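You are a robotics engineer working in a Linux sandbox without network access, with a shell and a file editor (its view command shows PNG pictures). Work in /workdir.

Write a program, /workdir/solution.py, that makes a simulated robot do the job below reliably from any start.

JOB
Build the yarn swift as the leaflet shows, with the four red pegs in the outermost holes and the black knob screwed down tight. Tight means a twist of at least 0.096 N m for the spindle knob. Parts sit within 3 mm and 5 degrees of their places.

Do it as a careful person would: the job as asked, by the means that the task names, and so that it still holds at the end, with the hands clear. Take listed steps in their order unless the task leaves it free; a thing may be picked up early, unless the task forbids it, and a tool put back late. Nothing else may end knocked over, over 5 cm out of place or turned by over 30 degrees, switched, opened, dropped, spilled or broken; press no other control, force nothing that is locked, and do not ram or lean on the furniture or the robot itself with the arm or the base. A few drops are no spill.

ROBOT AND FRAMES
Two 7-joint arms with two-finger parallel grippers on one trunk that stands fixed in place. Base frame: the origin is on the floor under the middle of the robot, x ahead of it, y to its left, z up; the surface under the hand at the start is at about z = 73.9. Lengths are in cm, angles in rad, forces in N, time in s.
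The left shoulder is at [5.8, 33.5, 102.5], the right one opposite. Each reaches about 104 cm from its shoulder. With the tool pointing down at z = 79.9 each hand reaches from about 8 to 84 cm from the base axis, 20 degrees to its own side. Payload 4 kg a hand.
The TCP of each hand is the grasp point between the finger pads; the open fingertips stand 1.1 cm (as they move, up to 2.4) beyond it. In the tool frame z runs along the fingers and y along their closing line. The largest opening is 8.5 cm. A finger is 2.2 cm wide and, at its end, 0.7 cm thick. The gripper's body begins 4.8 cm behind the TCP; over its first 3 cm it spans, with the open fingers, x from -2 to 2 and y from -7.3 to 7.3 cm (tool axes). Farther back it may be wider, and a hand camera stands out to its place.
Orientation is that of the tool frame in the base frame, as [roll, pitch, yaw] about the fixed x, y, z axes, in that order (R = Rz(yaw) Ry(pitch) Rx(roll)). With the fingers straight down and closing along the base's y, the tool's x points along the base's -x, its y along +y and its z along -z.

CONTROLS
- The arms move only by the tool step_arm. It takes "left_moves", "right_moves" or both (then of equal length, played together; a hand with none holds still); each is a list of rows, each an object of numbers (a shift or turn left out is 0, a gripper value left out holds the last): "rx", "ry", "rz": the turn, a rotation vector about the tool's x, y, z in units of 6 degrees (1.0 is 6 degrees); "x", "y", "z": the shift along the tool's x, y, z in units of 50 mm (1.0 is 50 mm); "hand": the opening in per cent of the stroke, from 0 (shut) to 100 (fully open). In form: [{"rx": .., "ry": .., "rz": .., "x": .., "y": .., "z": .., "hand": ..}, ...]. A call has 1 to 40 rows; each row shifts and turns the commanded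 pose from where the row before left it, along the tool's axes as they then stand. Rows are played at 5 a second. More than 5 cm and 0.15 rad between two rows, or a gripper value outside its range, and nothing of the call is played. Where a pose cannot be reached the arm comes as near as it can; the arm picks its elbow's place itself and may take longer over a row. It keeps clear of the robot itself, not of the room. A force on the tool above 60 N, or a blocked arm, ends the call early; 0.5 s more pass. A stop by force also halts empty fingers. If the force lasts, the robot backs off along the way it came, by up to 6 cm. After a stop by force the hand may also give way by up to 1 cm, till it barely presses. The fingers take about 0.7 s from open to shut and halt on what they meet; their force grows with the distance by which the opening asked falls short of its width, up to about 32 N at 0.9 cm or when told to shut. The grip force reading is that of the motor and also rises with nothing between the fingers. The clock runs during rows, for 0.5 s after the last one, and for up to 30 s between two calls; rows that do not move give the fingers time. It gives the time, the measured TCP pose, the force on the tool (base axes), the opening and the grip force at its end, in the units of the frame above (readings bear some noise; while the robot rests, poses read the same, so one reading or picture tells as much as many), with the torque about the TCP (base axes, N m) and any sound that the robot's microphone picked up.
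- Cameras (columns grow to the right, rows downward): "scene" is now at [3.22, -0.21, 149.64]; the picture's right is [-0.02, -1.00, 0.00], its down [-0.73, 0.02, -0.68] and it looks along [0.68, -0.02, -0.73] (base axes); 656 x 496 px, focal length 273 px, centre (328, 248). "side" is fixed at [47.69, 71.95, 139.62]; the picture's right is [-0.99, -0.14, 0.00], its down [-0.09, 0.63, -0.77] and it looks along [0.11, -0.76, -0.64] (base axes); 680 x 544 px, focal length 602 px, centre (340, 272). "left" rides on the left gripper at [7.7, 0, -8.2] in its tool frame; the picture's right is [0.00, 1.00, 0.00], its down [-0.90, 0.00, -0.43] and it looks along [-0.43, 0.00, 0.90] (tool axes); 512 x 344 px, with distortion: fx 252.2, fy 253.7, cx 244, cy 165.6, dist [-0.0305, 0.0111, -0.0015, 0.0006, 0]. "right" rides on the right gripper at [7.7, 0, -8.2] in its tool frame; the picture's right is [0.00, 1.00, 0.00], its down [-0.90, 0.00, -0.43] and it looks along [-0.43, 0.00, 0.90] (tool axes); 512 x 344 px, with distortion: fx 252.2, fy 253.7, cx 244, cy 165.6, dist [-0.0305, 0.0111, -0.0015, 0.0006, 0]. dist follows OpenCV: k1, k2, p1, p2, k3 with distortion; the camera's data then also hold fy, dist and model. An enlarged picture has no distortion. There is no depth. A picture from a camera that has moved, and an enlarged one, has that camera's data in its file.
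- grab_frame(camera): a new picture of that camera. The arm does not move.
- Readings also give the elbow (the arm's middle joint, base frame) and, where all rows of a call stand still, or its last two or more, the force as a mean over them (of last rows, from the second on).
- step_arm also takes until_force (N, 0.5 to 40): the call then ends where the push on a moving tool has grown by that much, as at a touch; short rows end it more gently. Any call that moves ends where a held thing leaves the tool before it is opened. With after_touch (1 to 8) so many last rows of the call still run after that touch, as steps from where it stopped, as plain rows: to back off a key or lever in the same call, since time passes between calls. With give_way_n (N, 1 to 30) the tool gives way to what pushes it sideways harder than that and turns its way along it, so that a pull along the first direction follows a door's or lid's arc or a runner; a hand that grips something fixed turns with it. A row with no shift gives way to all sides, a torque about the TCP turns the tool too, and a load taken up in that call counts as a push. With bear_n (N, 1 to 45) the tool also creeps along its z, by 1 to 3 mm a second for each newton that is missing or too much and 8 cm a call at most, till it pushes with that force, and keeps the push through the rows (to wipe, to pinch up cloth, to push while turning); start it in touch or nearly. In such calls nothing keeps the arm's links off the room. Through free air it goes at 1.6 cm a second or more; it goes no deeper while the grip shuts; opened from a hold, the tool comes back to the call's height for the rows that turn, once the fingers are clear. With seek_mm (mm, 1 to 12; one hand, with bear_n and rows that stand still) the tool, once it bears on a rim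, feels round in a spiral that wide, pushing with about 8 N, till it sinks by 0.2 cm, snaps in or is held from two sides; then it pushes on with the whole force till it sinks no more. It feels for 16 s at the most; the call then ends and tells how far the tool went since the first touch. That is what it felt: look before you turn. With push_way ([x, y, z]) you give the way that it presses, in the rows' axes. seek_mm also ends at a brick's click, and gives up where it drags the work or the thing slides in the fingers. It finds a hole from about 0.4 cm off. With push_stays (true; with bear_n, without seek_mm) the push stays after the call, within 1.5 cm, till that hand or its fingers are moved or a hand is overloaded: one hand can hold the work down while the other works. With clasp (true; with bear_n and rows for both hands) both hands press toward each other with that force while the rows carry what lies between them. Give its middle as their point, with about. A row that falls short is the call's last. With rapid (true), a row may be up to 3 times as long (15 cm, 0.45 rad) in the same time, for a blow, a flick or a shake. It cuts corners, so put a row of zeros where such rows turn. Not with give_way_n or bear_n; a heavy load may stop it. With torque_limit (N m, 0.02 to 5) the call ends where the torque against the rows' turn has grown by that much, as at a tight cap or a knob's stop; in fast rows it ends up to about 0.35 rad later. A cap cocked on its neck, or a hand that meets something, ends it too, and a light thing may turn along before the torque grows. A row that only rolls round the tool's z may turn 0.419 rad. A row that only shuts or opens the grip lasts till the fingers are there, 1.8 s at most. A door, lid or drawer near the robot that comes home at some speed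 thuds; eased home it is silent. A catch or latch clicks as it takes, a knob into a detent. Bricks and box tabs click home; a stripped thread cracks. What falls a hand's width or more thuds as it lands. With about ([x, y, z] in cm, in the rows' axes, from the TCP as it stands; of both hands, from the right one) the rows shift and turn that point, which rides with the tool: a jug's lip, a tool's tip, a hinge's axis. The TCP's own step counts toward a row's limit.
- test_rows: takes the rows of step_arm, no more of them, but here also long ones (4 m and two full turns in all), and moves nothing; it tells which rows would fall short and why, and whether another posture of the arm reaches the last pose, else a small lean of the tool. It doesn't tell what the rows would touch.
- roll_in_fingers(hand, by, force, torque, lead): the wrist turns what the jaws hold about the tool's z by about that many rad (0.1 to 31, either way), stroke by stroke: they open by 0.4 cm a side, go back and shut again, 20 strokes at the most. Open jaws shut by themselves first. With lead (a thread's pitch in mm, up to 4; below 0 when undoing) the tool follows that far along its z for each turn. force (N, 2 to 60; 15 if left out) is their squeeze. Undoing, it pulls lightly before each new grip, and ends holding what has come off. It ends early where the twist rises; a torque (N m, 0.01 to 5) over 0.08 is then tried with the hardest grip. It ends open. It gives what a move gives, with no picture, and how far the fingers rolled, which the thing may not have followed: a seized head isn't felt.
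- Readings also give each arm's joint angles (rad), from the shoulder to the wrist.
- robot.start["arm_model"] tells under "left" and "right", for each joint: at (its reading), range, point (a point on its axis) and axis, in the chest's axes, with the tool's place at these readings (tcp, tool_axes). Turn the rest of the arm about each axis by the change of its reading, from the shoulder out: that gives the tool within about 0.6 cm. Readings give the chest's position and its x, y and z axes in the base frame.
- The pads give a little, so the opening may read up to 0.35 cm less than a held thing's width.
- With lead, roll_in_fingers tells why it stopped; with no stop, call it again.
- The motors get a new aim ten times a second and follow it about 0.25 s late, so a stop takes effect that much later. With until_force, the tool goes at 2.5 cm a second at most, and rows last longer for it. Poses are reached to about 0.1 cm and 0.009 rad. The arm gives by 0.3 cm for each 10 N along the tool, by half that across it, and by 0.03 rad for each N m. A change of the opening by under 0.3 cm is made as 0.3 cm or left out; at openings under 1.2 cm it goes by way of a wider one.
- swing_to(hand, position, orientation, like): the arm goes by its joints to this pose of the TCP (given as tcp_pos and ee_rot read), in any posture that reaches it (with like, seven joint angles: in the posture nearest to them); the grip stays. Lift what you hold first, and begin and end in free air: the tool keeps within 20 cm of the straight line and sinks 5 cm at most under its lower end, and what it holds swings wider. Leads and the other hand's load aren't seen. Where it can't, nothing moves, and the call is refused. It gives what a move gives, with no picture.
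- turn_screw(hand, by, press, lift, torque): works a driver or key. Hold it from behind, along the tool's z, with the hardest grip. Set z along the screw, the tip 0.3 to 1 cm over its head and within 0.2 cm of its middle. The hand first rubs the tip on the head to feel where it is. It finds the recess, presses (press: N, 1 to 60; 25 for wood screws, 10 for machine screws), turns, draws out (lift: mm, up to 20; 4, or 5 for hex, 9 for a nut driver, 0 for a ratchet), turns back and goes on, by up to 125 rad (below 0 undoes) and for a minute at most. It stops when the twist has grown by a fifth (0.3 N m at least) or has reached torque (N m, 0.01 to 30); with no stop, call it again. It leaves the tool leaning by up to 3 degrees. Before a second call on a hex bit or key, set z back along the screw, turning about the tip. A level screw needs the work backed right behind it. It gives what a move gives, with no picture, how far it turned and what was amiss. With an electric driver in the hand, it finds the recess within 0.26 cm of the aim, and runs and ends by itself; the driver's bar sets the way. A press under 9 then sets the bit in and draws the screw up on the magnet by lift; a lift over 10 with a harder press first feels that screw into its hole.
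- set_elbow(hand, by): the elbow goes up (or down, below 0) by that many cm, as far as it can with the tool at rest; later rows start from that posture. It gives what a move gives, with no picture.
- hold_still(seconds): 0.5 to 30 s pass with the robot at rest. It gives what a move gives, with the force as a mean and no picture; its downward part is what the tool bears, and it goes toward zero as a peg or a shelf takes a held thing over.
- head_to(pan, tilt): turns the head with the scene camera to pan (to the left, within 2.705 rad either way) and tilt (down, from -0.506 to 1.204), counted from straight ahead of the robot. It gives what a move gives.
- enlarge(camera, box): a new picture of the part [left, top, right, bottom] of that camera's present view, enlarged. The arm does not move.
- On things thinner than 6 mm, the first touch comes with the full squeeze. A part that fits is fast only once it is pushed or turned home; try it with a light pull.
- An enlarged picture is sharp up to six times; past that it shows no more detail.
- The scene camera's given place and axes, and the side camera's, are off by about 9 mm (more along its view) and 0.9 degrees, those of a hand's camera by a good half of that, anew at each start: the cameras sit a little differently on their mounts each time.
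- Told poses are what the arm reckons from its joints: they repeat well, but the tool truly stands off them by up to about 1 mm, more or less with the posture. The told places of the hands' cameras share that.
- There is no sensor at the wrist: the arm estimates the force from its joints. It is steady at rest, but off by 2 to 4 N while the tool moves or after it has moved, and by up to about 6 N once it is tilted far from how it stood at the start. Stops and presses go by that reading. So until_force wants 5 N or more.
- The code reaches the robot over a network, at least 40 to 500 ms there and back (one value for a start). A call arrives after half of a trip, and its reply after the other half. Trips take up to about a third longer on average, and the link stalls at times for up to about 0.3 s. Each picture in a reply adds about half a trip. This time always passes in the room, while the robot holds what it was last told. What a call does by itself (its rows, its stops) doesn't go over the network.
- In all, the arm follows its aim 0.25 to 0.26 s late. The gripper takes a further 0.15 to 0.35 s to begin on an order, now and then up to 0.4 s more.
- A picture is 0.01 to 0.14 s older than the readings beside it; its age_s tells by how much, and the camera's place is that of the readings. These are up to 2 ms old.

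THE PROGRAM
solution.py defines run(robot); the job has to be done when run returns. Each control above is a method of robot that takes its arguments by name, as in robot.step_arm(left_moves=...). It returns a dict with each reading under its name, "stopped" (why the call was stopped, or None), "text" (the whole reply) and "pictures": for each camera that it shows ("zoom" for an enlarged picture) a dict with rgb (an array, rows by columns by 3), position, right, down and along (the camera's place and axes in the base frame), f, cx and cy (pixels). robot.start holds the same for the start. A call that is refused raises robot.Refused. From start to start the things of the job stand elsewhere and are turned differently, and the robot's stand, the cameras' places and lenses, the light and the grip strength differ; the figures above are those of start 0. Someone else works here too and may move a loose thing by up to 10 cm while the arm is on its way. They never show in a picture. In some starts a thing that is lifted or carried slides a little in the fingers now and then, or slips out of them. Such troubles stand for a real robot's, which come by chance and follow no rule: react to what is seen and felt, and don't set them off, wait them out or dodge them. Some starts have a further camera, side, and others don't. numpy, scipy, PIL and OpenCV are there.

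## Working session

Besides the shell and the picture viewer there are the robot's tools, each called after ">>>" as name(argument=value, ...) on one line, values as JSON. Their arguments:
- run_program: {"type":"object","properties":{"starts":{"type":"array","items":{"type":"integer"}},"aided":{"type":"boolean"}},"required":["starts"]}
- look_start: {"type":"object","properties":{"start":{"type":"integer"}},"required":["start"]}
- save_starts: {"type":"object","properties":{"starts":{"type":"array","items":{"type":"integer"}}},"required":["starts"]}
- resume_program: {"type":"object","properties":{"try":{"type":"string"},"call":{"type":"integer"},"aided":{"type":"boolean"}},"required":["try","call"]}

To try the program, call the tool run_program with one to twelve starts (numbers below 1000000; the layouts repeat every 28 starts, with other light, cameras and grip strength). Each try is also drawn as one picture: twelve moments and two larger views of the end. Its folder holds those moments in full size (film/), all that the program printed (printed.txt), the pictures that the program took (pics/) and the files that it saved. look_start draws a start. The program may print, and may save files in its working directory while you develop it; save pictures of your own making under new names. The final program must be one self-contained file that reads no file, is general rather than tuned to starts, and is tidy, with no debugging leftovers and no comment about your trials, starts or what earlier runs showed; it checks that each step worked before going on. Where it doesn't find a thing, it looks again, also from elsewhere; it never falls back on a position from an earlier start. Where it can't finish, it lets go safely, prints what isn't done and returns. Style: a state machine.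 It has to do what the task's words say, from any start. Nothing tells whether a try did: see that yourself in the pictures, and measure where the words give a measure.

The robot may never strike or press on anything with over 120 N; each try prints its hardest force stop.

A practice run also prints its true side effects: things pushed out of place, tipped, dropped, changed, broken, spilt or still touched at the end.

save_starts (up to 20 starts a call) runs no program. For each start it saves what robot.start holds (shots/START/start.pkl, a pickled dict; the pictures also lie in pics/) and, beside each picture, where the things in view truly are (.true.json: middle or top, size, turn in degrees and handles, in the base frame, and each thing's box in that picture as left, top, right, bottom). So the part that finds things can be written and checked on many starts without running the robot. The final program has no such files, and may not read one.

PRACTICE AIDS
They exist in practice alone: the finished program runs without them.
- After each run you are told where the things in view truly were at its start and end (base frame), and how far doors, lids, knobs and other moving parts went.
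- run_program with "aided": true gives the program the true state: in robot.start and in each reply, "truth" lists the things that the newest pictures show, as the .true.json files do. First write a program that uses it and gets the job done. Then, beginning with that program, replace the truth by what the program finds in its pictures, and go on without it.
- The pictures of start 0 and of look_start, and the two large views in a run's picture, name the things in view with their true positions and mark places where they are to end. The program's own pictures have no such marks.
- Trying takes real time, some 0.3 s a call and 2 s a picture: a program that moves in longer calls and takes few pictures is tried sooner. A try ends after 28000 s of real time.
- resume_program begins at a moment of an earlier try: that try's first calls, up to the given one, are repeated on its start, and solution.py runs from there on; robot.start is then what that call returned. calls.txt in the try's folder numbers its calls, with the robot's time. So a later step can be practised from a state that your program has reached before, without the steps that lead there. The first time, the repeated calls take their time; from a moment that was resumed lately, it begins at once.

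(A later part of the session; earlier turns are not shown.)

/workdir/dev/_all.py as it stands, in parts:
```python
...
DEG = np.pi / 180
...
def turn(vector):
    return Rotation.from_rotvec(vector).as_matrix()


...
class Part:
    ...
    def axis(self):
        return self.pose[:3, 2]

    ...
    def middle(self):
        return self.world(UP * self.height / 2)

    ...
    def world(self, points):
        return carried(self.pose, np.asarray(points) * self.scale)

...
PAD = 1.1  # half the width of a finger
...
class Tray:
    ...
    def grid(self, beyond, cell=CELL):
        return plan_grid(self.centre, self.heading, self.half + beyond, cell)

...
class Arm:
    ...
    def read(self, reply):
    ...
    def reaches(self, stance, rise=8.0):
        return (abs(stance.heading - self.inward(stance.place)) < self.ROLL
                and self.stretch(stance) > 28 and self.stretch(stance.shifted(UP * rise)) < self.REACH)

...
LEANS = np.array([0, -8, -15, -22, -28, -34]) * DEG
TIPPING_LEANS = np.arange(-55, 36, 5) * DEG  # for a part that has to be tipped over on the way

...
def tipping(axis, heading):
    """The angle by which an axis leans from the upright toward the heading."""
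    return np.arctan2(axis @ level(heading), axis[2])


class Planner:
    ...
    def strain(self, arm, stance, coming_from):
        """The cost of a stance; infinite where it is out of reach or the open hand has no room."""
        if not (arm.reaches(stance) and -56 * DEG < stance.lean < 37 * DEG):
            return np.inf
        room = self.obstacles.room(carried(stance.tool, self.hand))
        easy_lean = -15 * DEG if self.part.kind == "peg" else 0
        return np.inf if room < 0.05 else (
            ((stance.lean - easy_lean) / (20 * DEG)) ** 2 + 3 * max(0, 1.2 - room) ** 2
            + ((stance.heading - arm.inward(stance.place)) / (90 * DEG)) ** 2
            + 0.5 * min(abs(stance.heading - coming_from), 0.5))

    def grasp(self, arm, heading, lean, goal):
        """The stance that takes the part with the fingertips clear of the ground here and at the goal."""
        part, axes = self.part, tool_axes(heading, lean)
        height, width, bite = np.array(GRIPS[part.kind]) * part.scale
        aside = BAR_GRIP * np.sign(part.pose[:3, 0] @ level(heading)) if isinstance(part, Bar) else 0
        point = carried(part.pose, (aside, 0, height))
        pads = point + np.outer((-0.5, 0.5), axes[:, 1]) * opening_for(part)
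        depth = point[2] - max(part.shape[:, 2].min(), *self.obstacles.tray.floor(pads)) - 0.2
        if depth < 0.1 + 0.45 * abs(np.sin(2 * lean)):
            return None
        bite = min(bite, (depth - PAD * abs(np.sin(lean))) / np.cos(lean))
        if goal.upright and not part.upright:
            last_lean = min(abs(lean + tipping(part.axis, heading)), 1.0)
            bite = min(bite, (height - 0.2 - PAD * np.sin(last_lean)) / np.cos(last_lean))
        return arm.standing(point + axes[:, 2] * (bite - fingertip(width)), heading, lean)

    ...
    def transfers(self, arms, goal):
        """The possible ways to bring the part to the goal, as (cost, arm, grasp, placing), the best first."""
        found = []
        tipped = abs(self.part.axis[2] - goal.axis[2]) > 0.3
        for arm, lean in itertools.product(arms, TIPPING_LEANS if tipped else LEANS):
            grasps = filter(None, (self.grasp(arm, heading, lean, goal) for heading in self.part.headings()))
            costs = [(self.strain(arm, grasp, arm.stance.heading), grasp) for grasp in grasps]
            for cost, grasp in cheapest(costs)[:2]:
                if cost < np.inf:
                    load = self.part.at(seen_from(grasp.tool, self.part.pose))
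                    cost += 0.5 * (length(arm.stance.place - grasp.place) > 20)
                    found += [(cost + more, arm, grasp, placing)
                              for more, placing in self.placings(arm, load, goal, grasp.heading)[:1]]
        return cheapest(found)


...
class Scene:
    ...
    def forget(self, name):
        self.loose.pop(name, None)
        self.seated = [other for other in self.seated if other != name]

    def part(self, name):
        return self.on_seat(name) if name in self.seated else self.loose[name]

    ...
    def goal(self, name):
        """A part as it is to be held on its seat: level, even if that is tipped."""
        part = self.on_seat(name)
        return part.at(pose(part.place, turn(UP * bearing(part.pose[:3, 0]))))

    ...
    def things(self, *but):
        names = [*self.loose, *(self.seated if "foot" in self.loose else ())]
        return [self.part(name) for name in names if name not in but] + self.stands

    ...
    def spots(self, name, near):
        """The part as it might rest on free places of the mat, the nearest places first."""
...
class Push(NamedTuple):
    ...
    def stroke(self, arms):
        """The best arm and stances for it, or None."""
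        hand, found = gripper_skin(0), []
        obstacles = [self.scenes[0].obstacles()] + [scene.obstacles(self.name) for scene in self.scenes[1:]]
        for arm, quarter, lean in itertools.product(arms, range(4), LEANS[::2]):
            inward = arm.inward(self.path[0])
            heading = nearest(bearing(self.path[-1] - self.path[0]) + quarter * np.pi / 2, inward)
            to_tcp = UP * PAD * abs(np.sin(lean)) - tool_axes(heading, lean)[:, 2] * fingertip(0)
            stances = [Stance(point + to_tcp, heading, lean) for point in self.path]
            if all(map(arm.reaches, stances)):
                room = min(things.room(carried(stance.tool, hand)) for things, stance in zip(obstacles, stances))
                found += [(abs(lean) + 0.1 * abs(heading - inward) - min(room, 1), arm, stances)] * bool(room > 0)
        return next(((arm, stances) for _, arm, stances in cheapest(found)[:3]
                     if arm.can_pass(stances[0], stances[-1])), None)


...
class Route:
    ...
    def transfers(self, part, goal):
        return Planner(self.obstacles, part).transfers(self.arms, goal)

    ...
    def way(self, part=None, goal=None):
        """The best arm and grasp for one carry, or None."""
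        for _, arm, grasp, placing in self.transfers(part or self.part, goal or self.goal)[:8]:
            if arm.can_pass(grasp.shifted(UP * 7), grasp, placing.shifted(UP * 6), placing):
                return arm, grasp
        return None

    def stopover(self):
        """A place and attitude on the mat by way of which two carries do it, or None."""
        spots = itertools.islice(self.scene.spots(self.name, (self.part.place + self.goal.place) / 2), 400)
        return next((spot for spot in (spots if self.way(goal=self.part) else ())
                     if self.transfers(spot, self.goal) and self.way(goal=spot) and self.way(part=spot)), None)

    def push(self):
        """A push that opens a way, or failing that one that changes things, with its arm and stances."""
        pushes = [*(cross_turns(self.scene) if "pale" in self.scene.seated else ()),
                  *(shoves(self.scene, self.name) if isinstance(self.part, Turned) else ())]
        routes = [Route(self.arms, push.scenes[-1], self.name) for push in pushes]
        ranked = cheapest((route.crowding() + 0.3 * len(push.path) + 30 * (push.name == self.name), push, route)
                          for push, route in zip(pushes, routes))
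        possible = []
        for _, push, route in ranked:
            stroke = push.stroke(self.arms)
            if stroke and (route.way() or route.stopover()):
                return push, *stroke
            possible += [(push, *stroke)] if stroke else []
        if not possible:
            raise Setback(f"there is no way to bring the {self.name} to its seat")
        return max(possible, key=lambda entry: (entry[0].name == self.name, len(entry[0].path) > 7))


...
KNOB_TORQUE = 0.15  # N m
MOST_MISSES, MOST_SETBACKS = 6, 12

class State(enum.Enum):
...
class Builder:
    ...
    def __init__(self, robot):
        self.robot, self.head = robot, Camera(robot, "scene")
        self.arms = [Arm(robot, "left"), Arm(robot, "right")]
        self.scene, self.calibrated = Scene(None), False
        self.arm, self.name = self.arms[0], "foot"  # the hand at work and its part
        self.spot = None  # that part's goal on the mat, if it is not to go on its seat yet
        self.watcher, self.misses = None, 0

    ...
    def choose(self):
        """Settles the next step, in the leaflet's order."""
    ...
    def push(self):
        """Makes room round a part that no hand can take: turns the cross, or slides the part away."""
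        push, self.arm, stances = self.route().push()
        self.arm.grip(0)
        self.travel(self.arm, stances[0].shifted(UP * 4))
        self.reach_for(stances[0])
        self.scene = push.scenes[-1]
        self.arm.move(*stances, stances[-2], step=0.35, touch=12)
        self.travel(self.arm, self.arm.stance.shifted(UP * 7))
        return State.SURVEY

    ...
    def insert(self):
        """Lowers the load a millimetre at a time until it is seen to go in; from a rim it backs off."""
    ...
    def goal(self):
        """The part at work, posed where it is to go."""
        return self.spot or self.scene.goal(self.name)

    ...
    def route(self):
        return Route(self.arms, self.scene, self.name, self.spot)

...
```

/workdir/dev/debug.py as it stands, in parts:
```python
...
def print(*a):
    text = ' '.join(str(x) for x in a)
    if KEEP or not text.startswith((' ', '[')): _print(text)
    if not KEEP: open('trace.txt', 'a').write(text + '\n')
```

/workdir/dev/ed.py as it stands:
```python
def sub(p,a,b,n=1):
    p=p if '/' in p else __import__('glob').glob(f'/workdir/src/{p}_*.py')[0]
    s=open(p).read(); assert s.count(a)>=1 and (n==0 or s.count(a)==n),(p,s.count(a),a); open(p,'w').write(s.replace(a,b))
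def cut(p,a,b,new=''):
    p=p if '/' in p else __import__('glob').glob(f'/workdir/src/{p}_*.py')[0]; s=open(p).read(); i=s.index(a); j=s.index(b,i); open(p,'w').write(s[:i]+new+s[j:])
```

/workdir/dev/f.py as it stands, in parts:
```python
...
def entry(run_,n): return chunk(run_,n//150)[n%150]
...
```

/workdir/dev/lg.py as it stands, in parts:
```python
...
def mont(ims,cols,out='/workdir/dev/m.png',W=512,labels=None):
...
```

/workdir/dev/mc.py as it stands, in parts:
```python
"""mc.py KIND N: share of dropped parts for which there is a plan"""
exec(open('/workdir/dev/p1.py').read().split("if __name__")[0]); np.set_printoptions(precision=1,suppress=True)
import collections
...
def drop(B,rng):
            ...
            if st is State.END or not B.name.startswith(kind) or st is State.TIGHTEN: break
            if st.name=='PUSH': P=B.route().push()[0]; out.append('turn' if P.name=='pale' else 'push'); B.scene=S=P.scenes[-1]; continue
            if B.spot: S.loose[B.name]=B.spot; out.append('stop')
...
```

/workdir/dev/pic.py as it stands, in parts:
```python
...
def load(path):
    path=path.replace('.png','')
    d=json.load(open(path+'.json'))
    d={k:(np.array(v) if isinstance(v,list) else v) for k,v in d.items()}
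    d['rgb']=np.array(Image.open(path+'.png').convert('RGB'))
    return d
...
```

```bash
cd /workdir && python3 - <<'EOF'
import sys,re; sys.path.insert(0,'/workdir/dev')
from ed import *
sub('g','np.arange(-55, 36, 5)','np.arange(-60, 41, 5)')
sub('g','-56 * DEG < stance.lean < 37 * DEG','-63 * DEG < stance.lean < 43 * DEG')
sub('i','    def push(self):\n        """A push that opens a way, or failing that one that changes things, with its arm and stances."""',
 '    def push(self, attempt):\n        """A push that opens a way, or failing that a different one each attempt, with its arm and stances."""')
sub('i','''            if stroke and (route.way() or route.stopover()):''','''            if stroke and (route.way() or route.stopover(100)):''')
sub('i','''        return max(possible, key=lambda entry: (entry[0].name == self.name, len(entry[0].path) > 7))
''','''        possible = [entry for entry in possible if entry[0].name == self.name] or possible
        return possible[attempt % len(possible)]
''')
sub('i','def stopover(self):','def stopover(self, tries=400):')
sub('i','/ 2), 400)','/ 2), tries)')
sub('k','''        push, self.arm, stances = self.route().push()
''','''        self.pushes += 1
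        if self.pushes > MOST_PUSHES:
            return State.END
        push, self.arm, stances = self.route().push(self.pushes)
''')
sub('k','MOST_MISSES, MOST_SETBACKS = 6, 12','MOST_MISSES, MOST_PUSHES, MOST_SETBACKS = 6, 15, 15')
sub('k','self.watcher, self.misses = None, 0','self.watcher, self.misses, self.pushes = None, 0, 0')
sub('/workdir/dev/mc.py','B.route().push()','B.route().push(len(out))')
EOF
(timeout 500 python3 dev/mc.py peg 20:36:15 v; timeout 300 python3 dev/mc.py knob 20:40 v) > /tmp/o1 2>&1 & timeout 500 python3 dev/mc.py knob 4:20 v > /tmp/o2 2>&1; wait; cat /tmp/o1 /tmp/o2
```

```text
20 0 ['push', 'push', 'turn', 'stop'] at [64.4 20.8] hub [ 2.8 -9.6] axis [-1.  0.  0.] margin 10.2 16.6s [76]
35 15 ['push', 'turn', 'turn', 'turn', 'turn', 'turn', 'turn', 'LOOP'] at [68.6 27.1] hub [-8.7 -0.5] axis [ 0.4 -0.9  0. ] margin 4.6 46.8s [229]
Counter({'push push turn stop': 1, 'push turn turn turn turn turn turn LOOP': 1})
20 0 [] at [ 63.9 -16.2] hub [-26.1   9.2] axis [0. 0. 1.] margin 9.2 0.6s [1]
21 1 ['turn'] at [ 68.7 -13.6] hub [  5.2 -17.7] axis [0. 0. 1.] margin 5.7 1.2s [3]
22 2 [] at [ 54.2 -36.7] hub [-14.2 -34.8] axis [0. 0. 1.] margin 10.6 0.6s [1]
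23 3 ['stop'] at [ 64.4 -18.8] hub [-16.2   7.4] axis [ 0.  0. -1.] margin 2.4 5.3s [4]
24 4 [] at [ 55.3 -35.7] hub [-32.9  15.1] axis [0. 0. 1.] margin 12.5 0.6s [1]
25 5 [] at [ 57.7 -36.5] hub [-39.1  19.1] axis [0. 0. 1.] margin 8.4 0.5s [1]
26 6 ['FAIL'] at [50.9  6.6] hub [-0.7 14.4] axis [0.6 0.8 0.1] margin 9.2 4.2s [0]
27 7 ['turn'] at [ 65.1 -10.9] hub [-5.8  6.5] axis [0. 0. 1.] margin 5.3 2.4s [3]
28 8 ['stop'] at [ 63.8 -13.6] hub [-9.9  4.8] axis [ 0. -0. -1.] margin 4.2 5.5s [4]
29 9 ['stop'] at [71.7 -9.4] hub [-32.4  15.8] axis [-0. -0. -1.] margin 11.8 15.7s [4]
30 10 [] at [ 73.4 -28.5] hub [-37.9   7.2] axis [0. 0. 1.] margin 2.4 0.3s [1]
31 11 ['stop'] at [ 70.1 -31.8] hub [-27.2  17.6] axis [-0.  0. -1.] margin 1.9 11.2s [4]
32 12 ['stop'] at [75.3 -4.7] hub [-28.7  13.9] axis [-0. -0. -1.] margin 11.5 7.7s [4]
33 13 ['stop'] at [72.1 13.1] hub [-17.7   7.7] axis [ 0.  0. -1.] margin 12.1 4.2s [4]
34 14 [] at [ 63.9 -17.4] hub [-17.8  15.6] axis [0. 0. 1.] margin 9.2 0.6s [1]
35 15 [] at [74.9 -0.6] hub [-14.6  13.3] axis [0. 0. 1.] margin 7.3 0.3s [1]
36 16 [] at [68.9 -0.3] hub [-15.8  12.2] axis [0.9 0.5 0.1] margin 6.9 0.1s [1]
37 17 [] at [68.9  4.2] hub [-8.2 13.6] axis [0. 0. 1.] margin 11.9 0.5s [1]
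38 18 ['stop'] at [76.4  3.3] hub [-12.4   7.8] axis [ 0.  0. -1.] margin 4.5 2.8s [4]
39 19 [] at [61.5  4.2] hub [-12.5  11.6] axis [-0.9  0.4  0.1] margin 8.7 0.2s [1]
Counter({'': 10, 'stop': 7, 'turn': 2, 'FAIL': 1})
4 4 ['stop'] at [ 55.4 -15.2] hub [-14.4   6.4] axis [-0. -0. -1.] margin 12.6 6.4s [4]
5 5 [] at [53.  -3.6] hub [-7.3  9.4] axis [1.  0.2 0.1] margin 7.5 0.2s [1]
```

```bash
cd /workdir && python3 - <<'EOF'
import sys,re; sys.path.insert(0,'/workdir/dev')
from ed import *
sub('a','return Rotation.from_rotvec(vector).as_matrix()','return cv2.Rodrigues(np.asarray(vector, float))[0]')
sub('g','''TIPPING_LEANS = np.arange(-60, 41, 5) * DEG  # for a part that has to be tipped over on the way
''','''WIDE_LEANS = np.arange(-60, 41, 5) * DEG  # for a part that has fallen over


def may_lean(lean):
    return WIDE_LEANS[0] - 3 * DEG < lean < WIDE_LEANS[-1] + 3 * DEG
''')
sub('g','if not (arm.reaches(stance) and -63 * DEG < stance.lean < 43 * DEG):','if not (may_lean(stance.lean) and arm.reaches(stance)):')
sub('g','''        if depth < 0.1 + 0.45 * abs(np.sin(2 * lean)):
            return None
        bite = min(bite, (depth - PAD * abs(np.sin(lean))) / np.cos(lean))
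        if goal.upright and not part.upright:
            last_lean = min(abs(lean + tipping(part.axis, heading)), 1.0)
            bite = min(bite, (height - 0.2 - PAD * np.sin(last_lean)) / np.cos(last_lean))
''','''        last_lean = lean + tipping(part.axis, heading) * goal.upright
        if depth < 0.1 + 0.45 * abs(np.sin(2 * lean)) or not may_lean(last_lean):
            return None
        bite = min(bite, (depth - PAD * abs(np.sin(lean))) / np.cos(lean))
        if goal.upright:
            bite = min(bite, (height - 0.2 - PAD * abs(np.sin(last_lean))) / np.cos(last_lean))
''')
sub('g','''        tipped = abs(self.part.axis[2] - goal.axis[2]) > 0.3
        for arm, lean in itertools.product(arms, TIPPING_LEANS if tipped else LEANS):''','''        for arm, lean in itertools.product(arms, LEANS if self.part.axis[2] > 0.9 else WIDE_LEANS):''')
cut('i','        spots = itertools.islice(self.scene.spots','    def push(self','''        spots = (spot for spot in self.scene.spots(self.name, (self.part.place + self.goal.place) / 2)
                 if -0.3 < spot.axis[2] < self.part.axis[2] + 1.3)
        return next((spot for spot in itertools.islice(spots, tries if self.way(goal=self.part) else 0)
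                     if self.transfers(spot, self.goal) and self.way(goal=spot) and self.way(part=spot)), None)

''')
sub('i','range(4), LEANS[::2]):','range(4), WIDE_LEANS[::3]):')
sub('i','found += [(abs(lean) + 0.1','found += [(2 * lean ** 2 + 0.1')
EOF
(timeout 500 python3 dev/mc.py peg 15:36 v) > /tmp/o1 2>&1 & (timeout 300 python3 dev/mc.py knob 6:20 v; timeout 200 python3 dev/mc.py knob 26:27 v) > /tmp/o2 2>&1; wait; cat /tmp/o1 /tmp/o2
```

```text
15 15 ['turn', 'stop'] at [61.4 29. ] hub [10.1 -9.6] axis [-1. -0.  0.] margin 10.0 2.4s [8]
16 16 ['stop'] at [79.4 12. ] hub [-17.3  -3.9] axis [-0.7  0.7  0. ] margin -5.8 1.5s [5]
17 17 [] at [65.3 39. ] hub [ 14.7 -12.8] axis [1.  0.2 0. ] margin 5.1 0.7s [3]
18 18 ['turn', 'stop'] at [62.7 26.2] hub [ 8.8 -8.6] axis [0.6 0.8 0. ] margin 11.0 2.5s [8]
19 19 ['turn', 'stop'] at [77.1  5.5] hub [-18.1 -11.8] axis [-1.  -0.1  0. ] margin 3.2 6.6s [9]
20 0 ['push', 'push', 'turn', 'stop'] at [64.4 20.8] hub [10.   0.2] axis [-0.3 -1.   0. ] margin 10.2 29.6s [77]
21 1 ['turn'] at [58.5 21.6] hub [-9.3 15.6] axis [-0.1  1.   0. ] margin 4.5 2.5s [5]
22 2 ['stop'] at [83.  18.2] hub [27.8 10.8] axis [ 0.6 -0.8  0. ] margin -9.6 2.7s [4]
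23 3 ['stop'] at [70.2 15.6] hub [ 10.7 -14.9] axis [-0.1  1.   0. ] margin 1.7 4.0s [7]
24 4 [] at [ 45.5 -12. ] hub [-7.3 14.1] axis [-1.   0.2  0. ] margin 2.4 3.6s [3]
25 5 ['turn'] at [69.2 15.4] hub [ 9.3 -9.9] axis [ 1.  -0.1  0. ] margin 5.7 1.6s [4]
26 6 ['turn'] at [44.2 28.2] hub [17.6  8.7] axis [ 0.9 -0.4  0. ] margin 4.2 0.6s [3]
27 7 [] at [58.6 22. ] hub [23.3 -8.8] axis [1.  0.3 0. ] margin 6.4 3.1s [4]
28 8 ['turn'] at [ 75.7 -16.6] hub [-15.9 -12. ] axis [0.8 0.6 0. ] margin -9.5 1.4s [4]
29 9 ['turn'] at [57.5 40. ] hub [13.6 -8.9] axis [ 0.4 -0.9  0. ] margin 4.7 1.0s [3]
30 10 ['turn', 'stop'] at [72.3 17.2] hub [ 9.1 -7.7] axis [ 0.8 -0.6  0. ] margin 5.0 5.6s [11]
31 11 ['stop'] at [64.5 18.9] hub [ 12.6 -14.3] axis [-0.7 -0.7  0. ] margin 2.2 1.7s [5]
32 12 ['turn', 'stop'] at [57.9 37.7] hub [10.5 10.6] axis [ 0.5 -0.9  0. ] margin 1.3 2.6s [8]
33 13 ['stop'] at [56.3 49.6] hub [19.3 -6.9] axis [0.9 0.4 0. ] margin 5.1 1.4s [4]
34 14 ['stop'] at [64.8 28.7] hub [ 16.9 -14.7] axis [-0.4 -0.9  0. ] margin 3.1 4.8s [7]
35 15 ['push', 'turn', 'turn', 'turn', 'turn', 'turn', 'turn', 'LOOP'] at [68.6 27.1] hub [8.7 0.5] axis [-0.4  0.9  0. ] margin 4.6 79.8s [229]
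Counter({'stop': 6, 'turn stop': 5, 'turn': 5, '': 3, 'push push turn stop': 1, 'push turn turn turn turn turn turn LOOP': 1})
26 6 ['FAIL'] at [50.9  6.6] hub [-0.7 14.4] axis [0.6 0.8 0.1] margin 9.2 8.6s [0]
Counter({'FAIL': 1})
```

```bash
cd /workdir && cat > dev/plot.py <<'EOF'
def plan_picture(S,marks=(),k=7):
    im=np.full((70*k,110*k,3),230,np.uint8); c=S.tray.centre
    P=lambda p:np.round(np.stack([(55-(np.asarray(p)[...,1]-c[1]))*k,(35-(np.asarray(p)[...,0]-c[0]))*k],-1)).astype(np.int32)
    g=S.tray.grid(0); cv2.fillConvexPoly(im,P(np.array([g[0,0],g[0,-1],g[-1,-1],g[-1,0]])),(120,160,130))
    col=dict(foot=(230,190,120),pale=(250,220,150),dark=(120,80,50),collar=(255,255,255),knob=(20,20,20),peg=(220,30,30),stand=(200,170,110))
    for t in sorted(S.things(),key=lambda t:t.middle[2]):
        for s in t.solids: cv2.fillConvexPoly(im,cv2.convexHull(P(t.world(s.corners))),col[t.kind])
    for t in S.loose.values():
        for s in t.solids: cv2.polylines(im,[cv2.convexHull(P(t.world(s.corners)))],True,(0,0,0),1)
    for m in marks: cv2.circle(im,tuple(P(m).tolist()),3,(0,0,255),-1)
    return im
EOF
cat > /tmp/a.py <<'EOF'
exec(open('/workdir/dev/mc.py').read()); exec(open('/workdir/dev/plot.py').read())
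ims=[]
for kind,it in (('knob',6),('knob',26),('peg',35),('collar',5)):
    n=it%20;B=world(n);B.scene,B.name=pickle.load(open(f'/workdir/dev/cache/{kind}{n}.pkl','rb'));S=B.scene;rng=np.random.default_rng(it)
    if kind=='peg':
        for k in range(rng.integers(4)): S.forget(B.name); S.seated.append(B.name); B.choose()
    S.loose[B.name]=q=drop(B,rng); print(q.axis); ims.append(plan_picture(S))
    t0=time.time(); R=B.route(); print(R.way(),R.way(goal=R.part),time.time()-t0); print(R.stopover(30),time.time()-t0)
mont(ims,2,W=770)
EOF
python3 /tmp/a.py
```

```text
[ 0.  0. -1.]
None None 0.4521806240081787
None 0.8351082801818848
[-1.  -0.2  0.1]
None None 0.05546402931213379
None 0.09508514404296875
[-0.9 -0.5  0. ]
None None 0.038350582122802734
None 0.06373357772827148
[0. 0. 1.]
None None 0.5783259868621826
None 0.8681504726409912
```

View /workdir/dev/m.png

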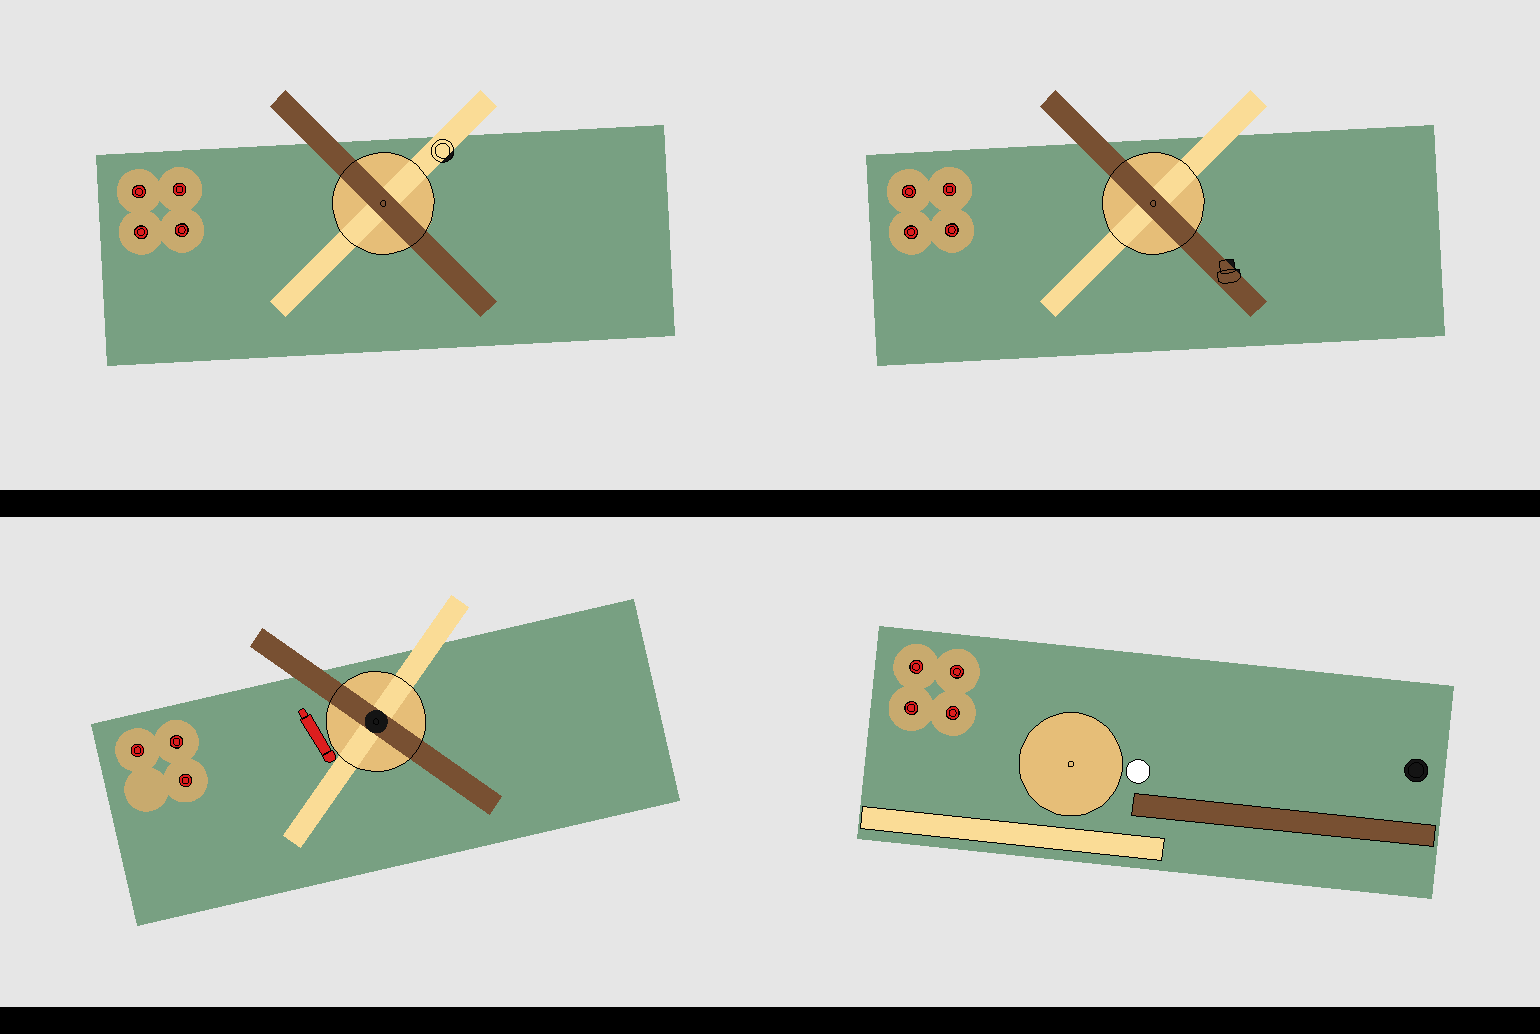

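```bash
cd /workdir && ls && wc -l src/*.py
```

```text
__pycache__
dev
pics
runs
shots
solution.py
src
start0
  119 src/a_geom.py
  225 src/b_parts.py
  188 src/c_fit.py
   44 src/d_calib.py
  222 src/e_find.py
  142 src/f_arm.py
  137 src/g_plan.py
   98 src/h_scene.py
  100 src/i_route.py
   70 src/j_watch.py
  468 src/k_job.py
 1813 total
```

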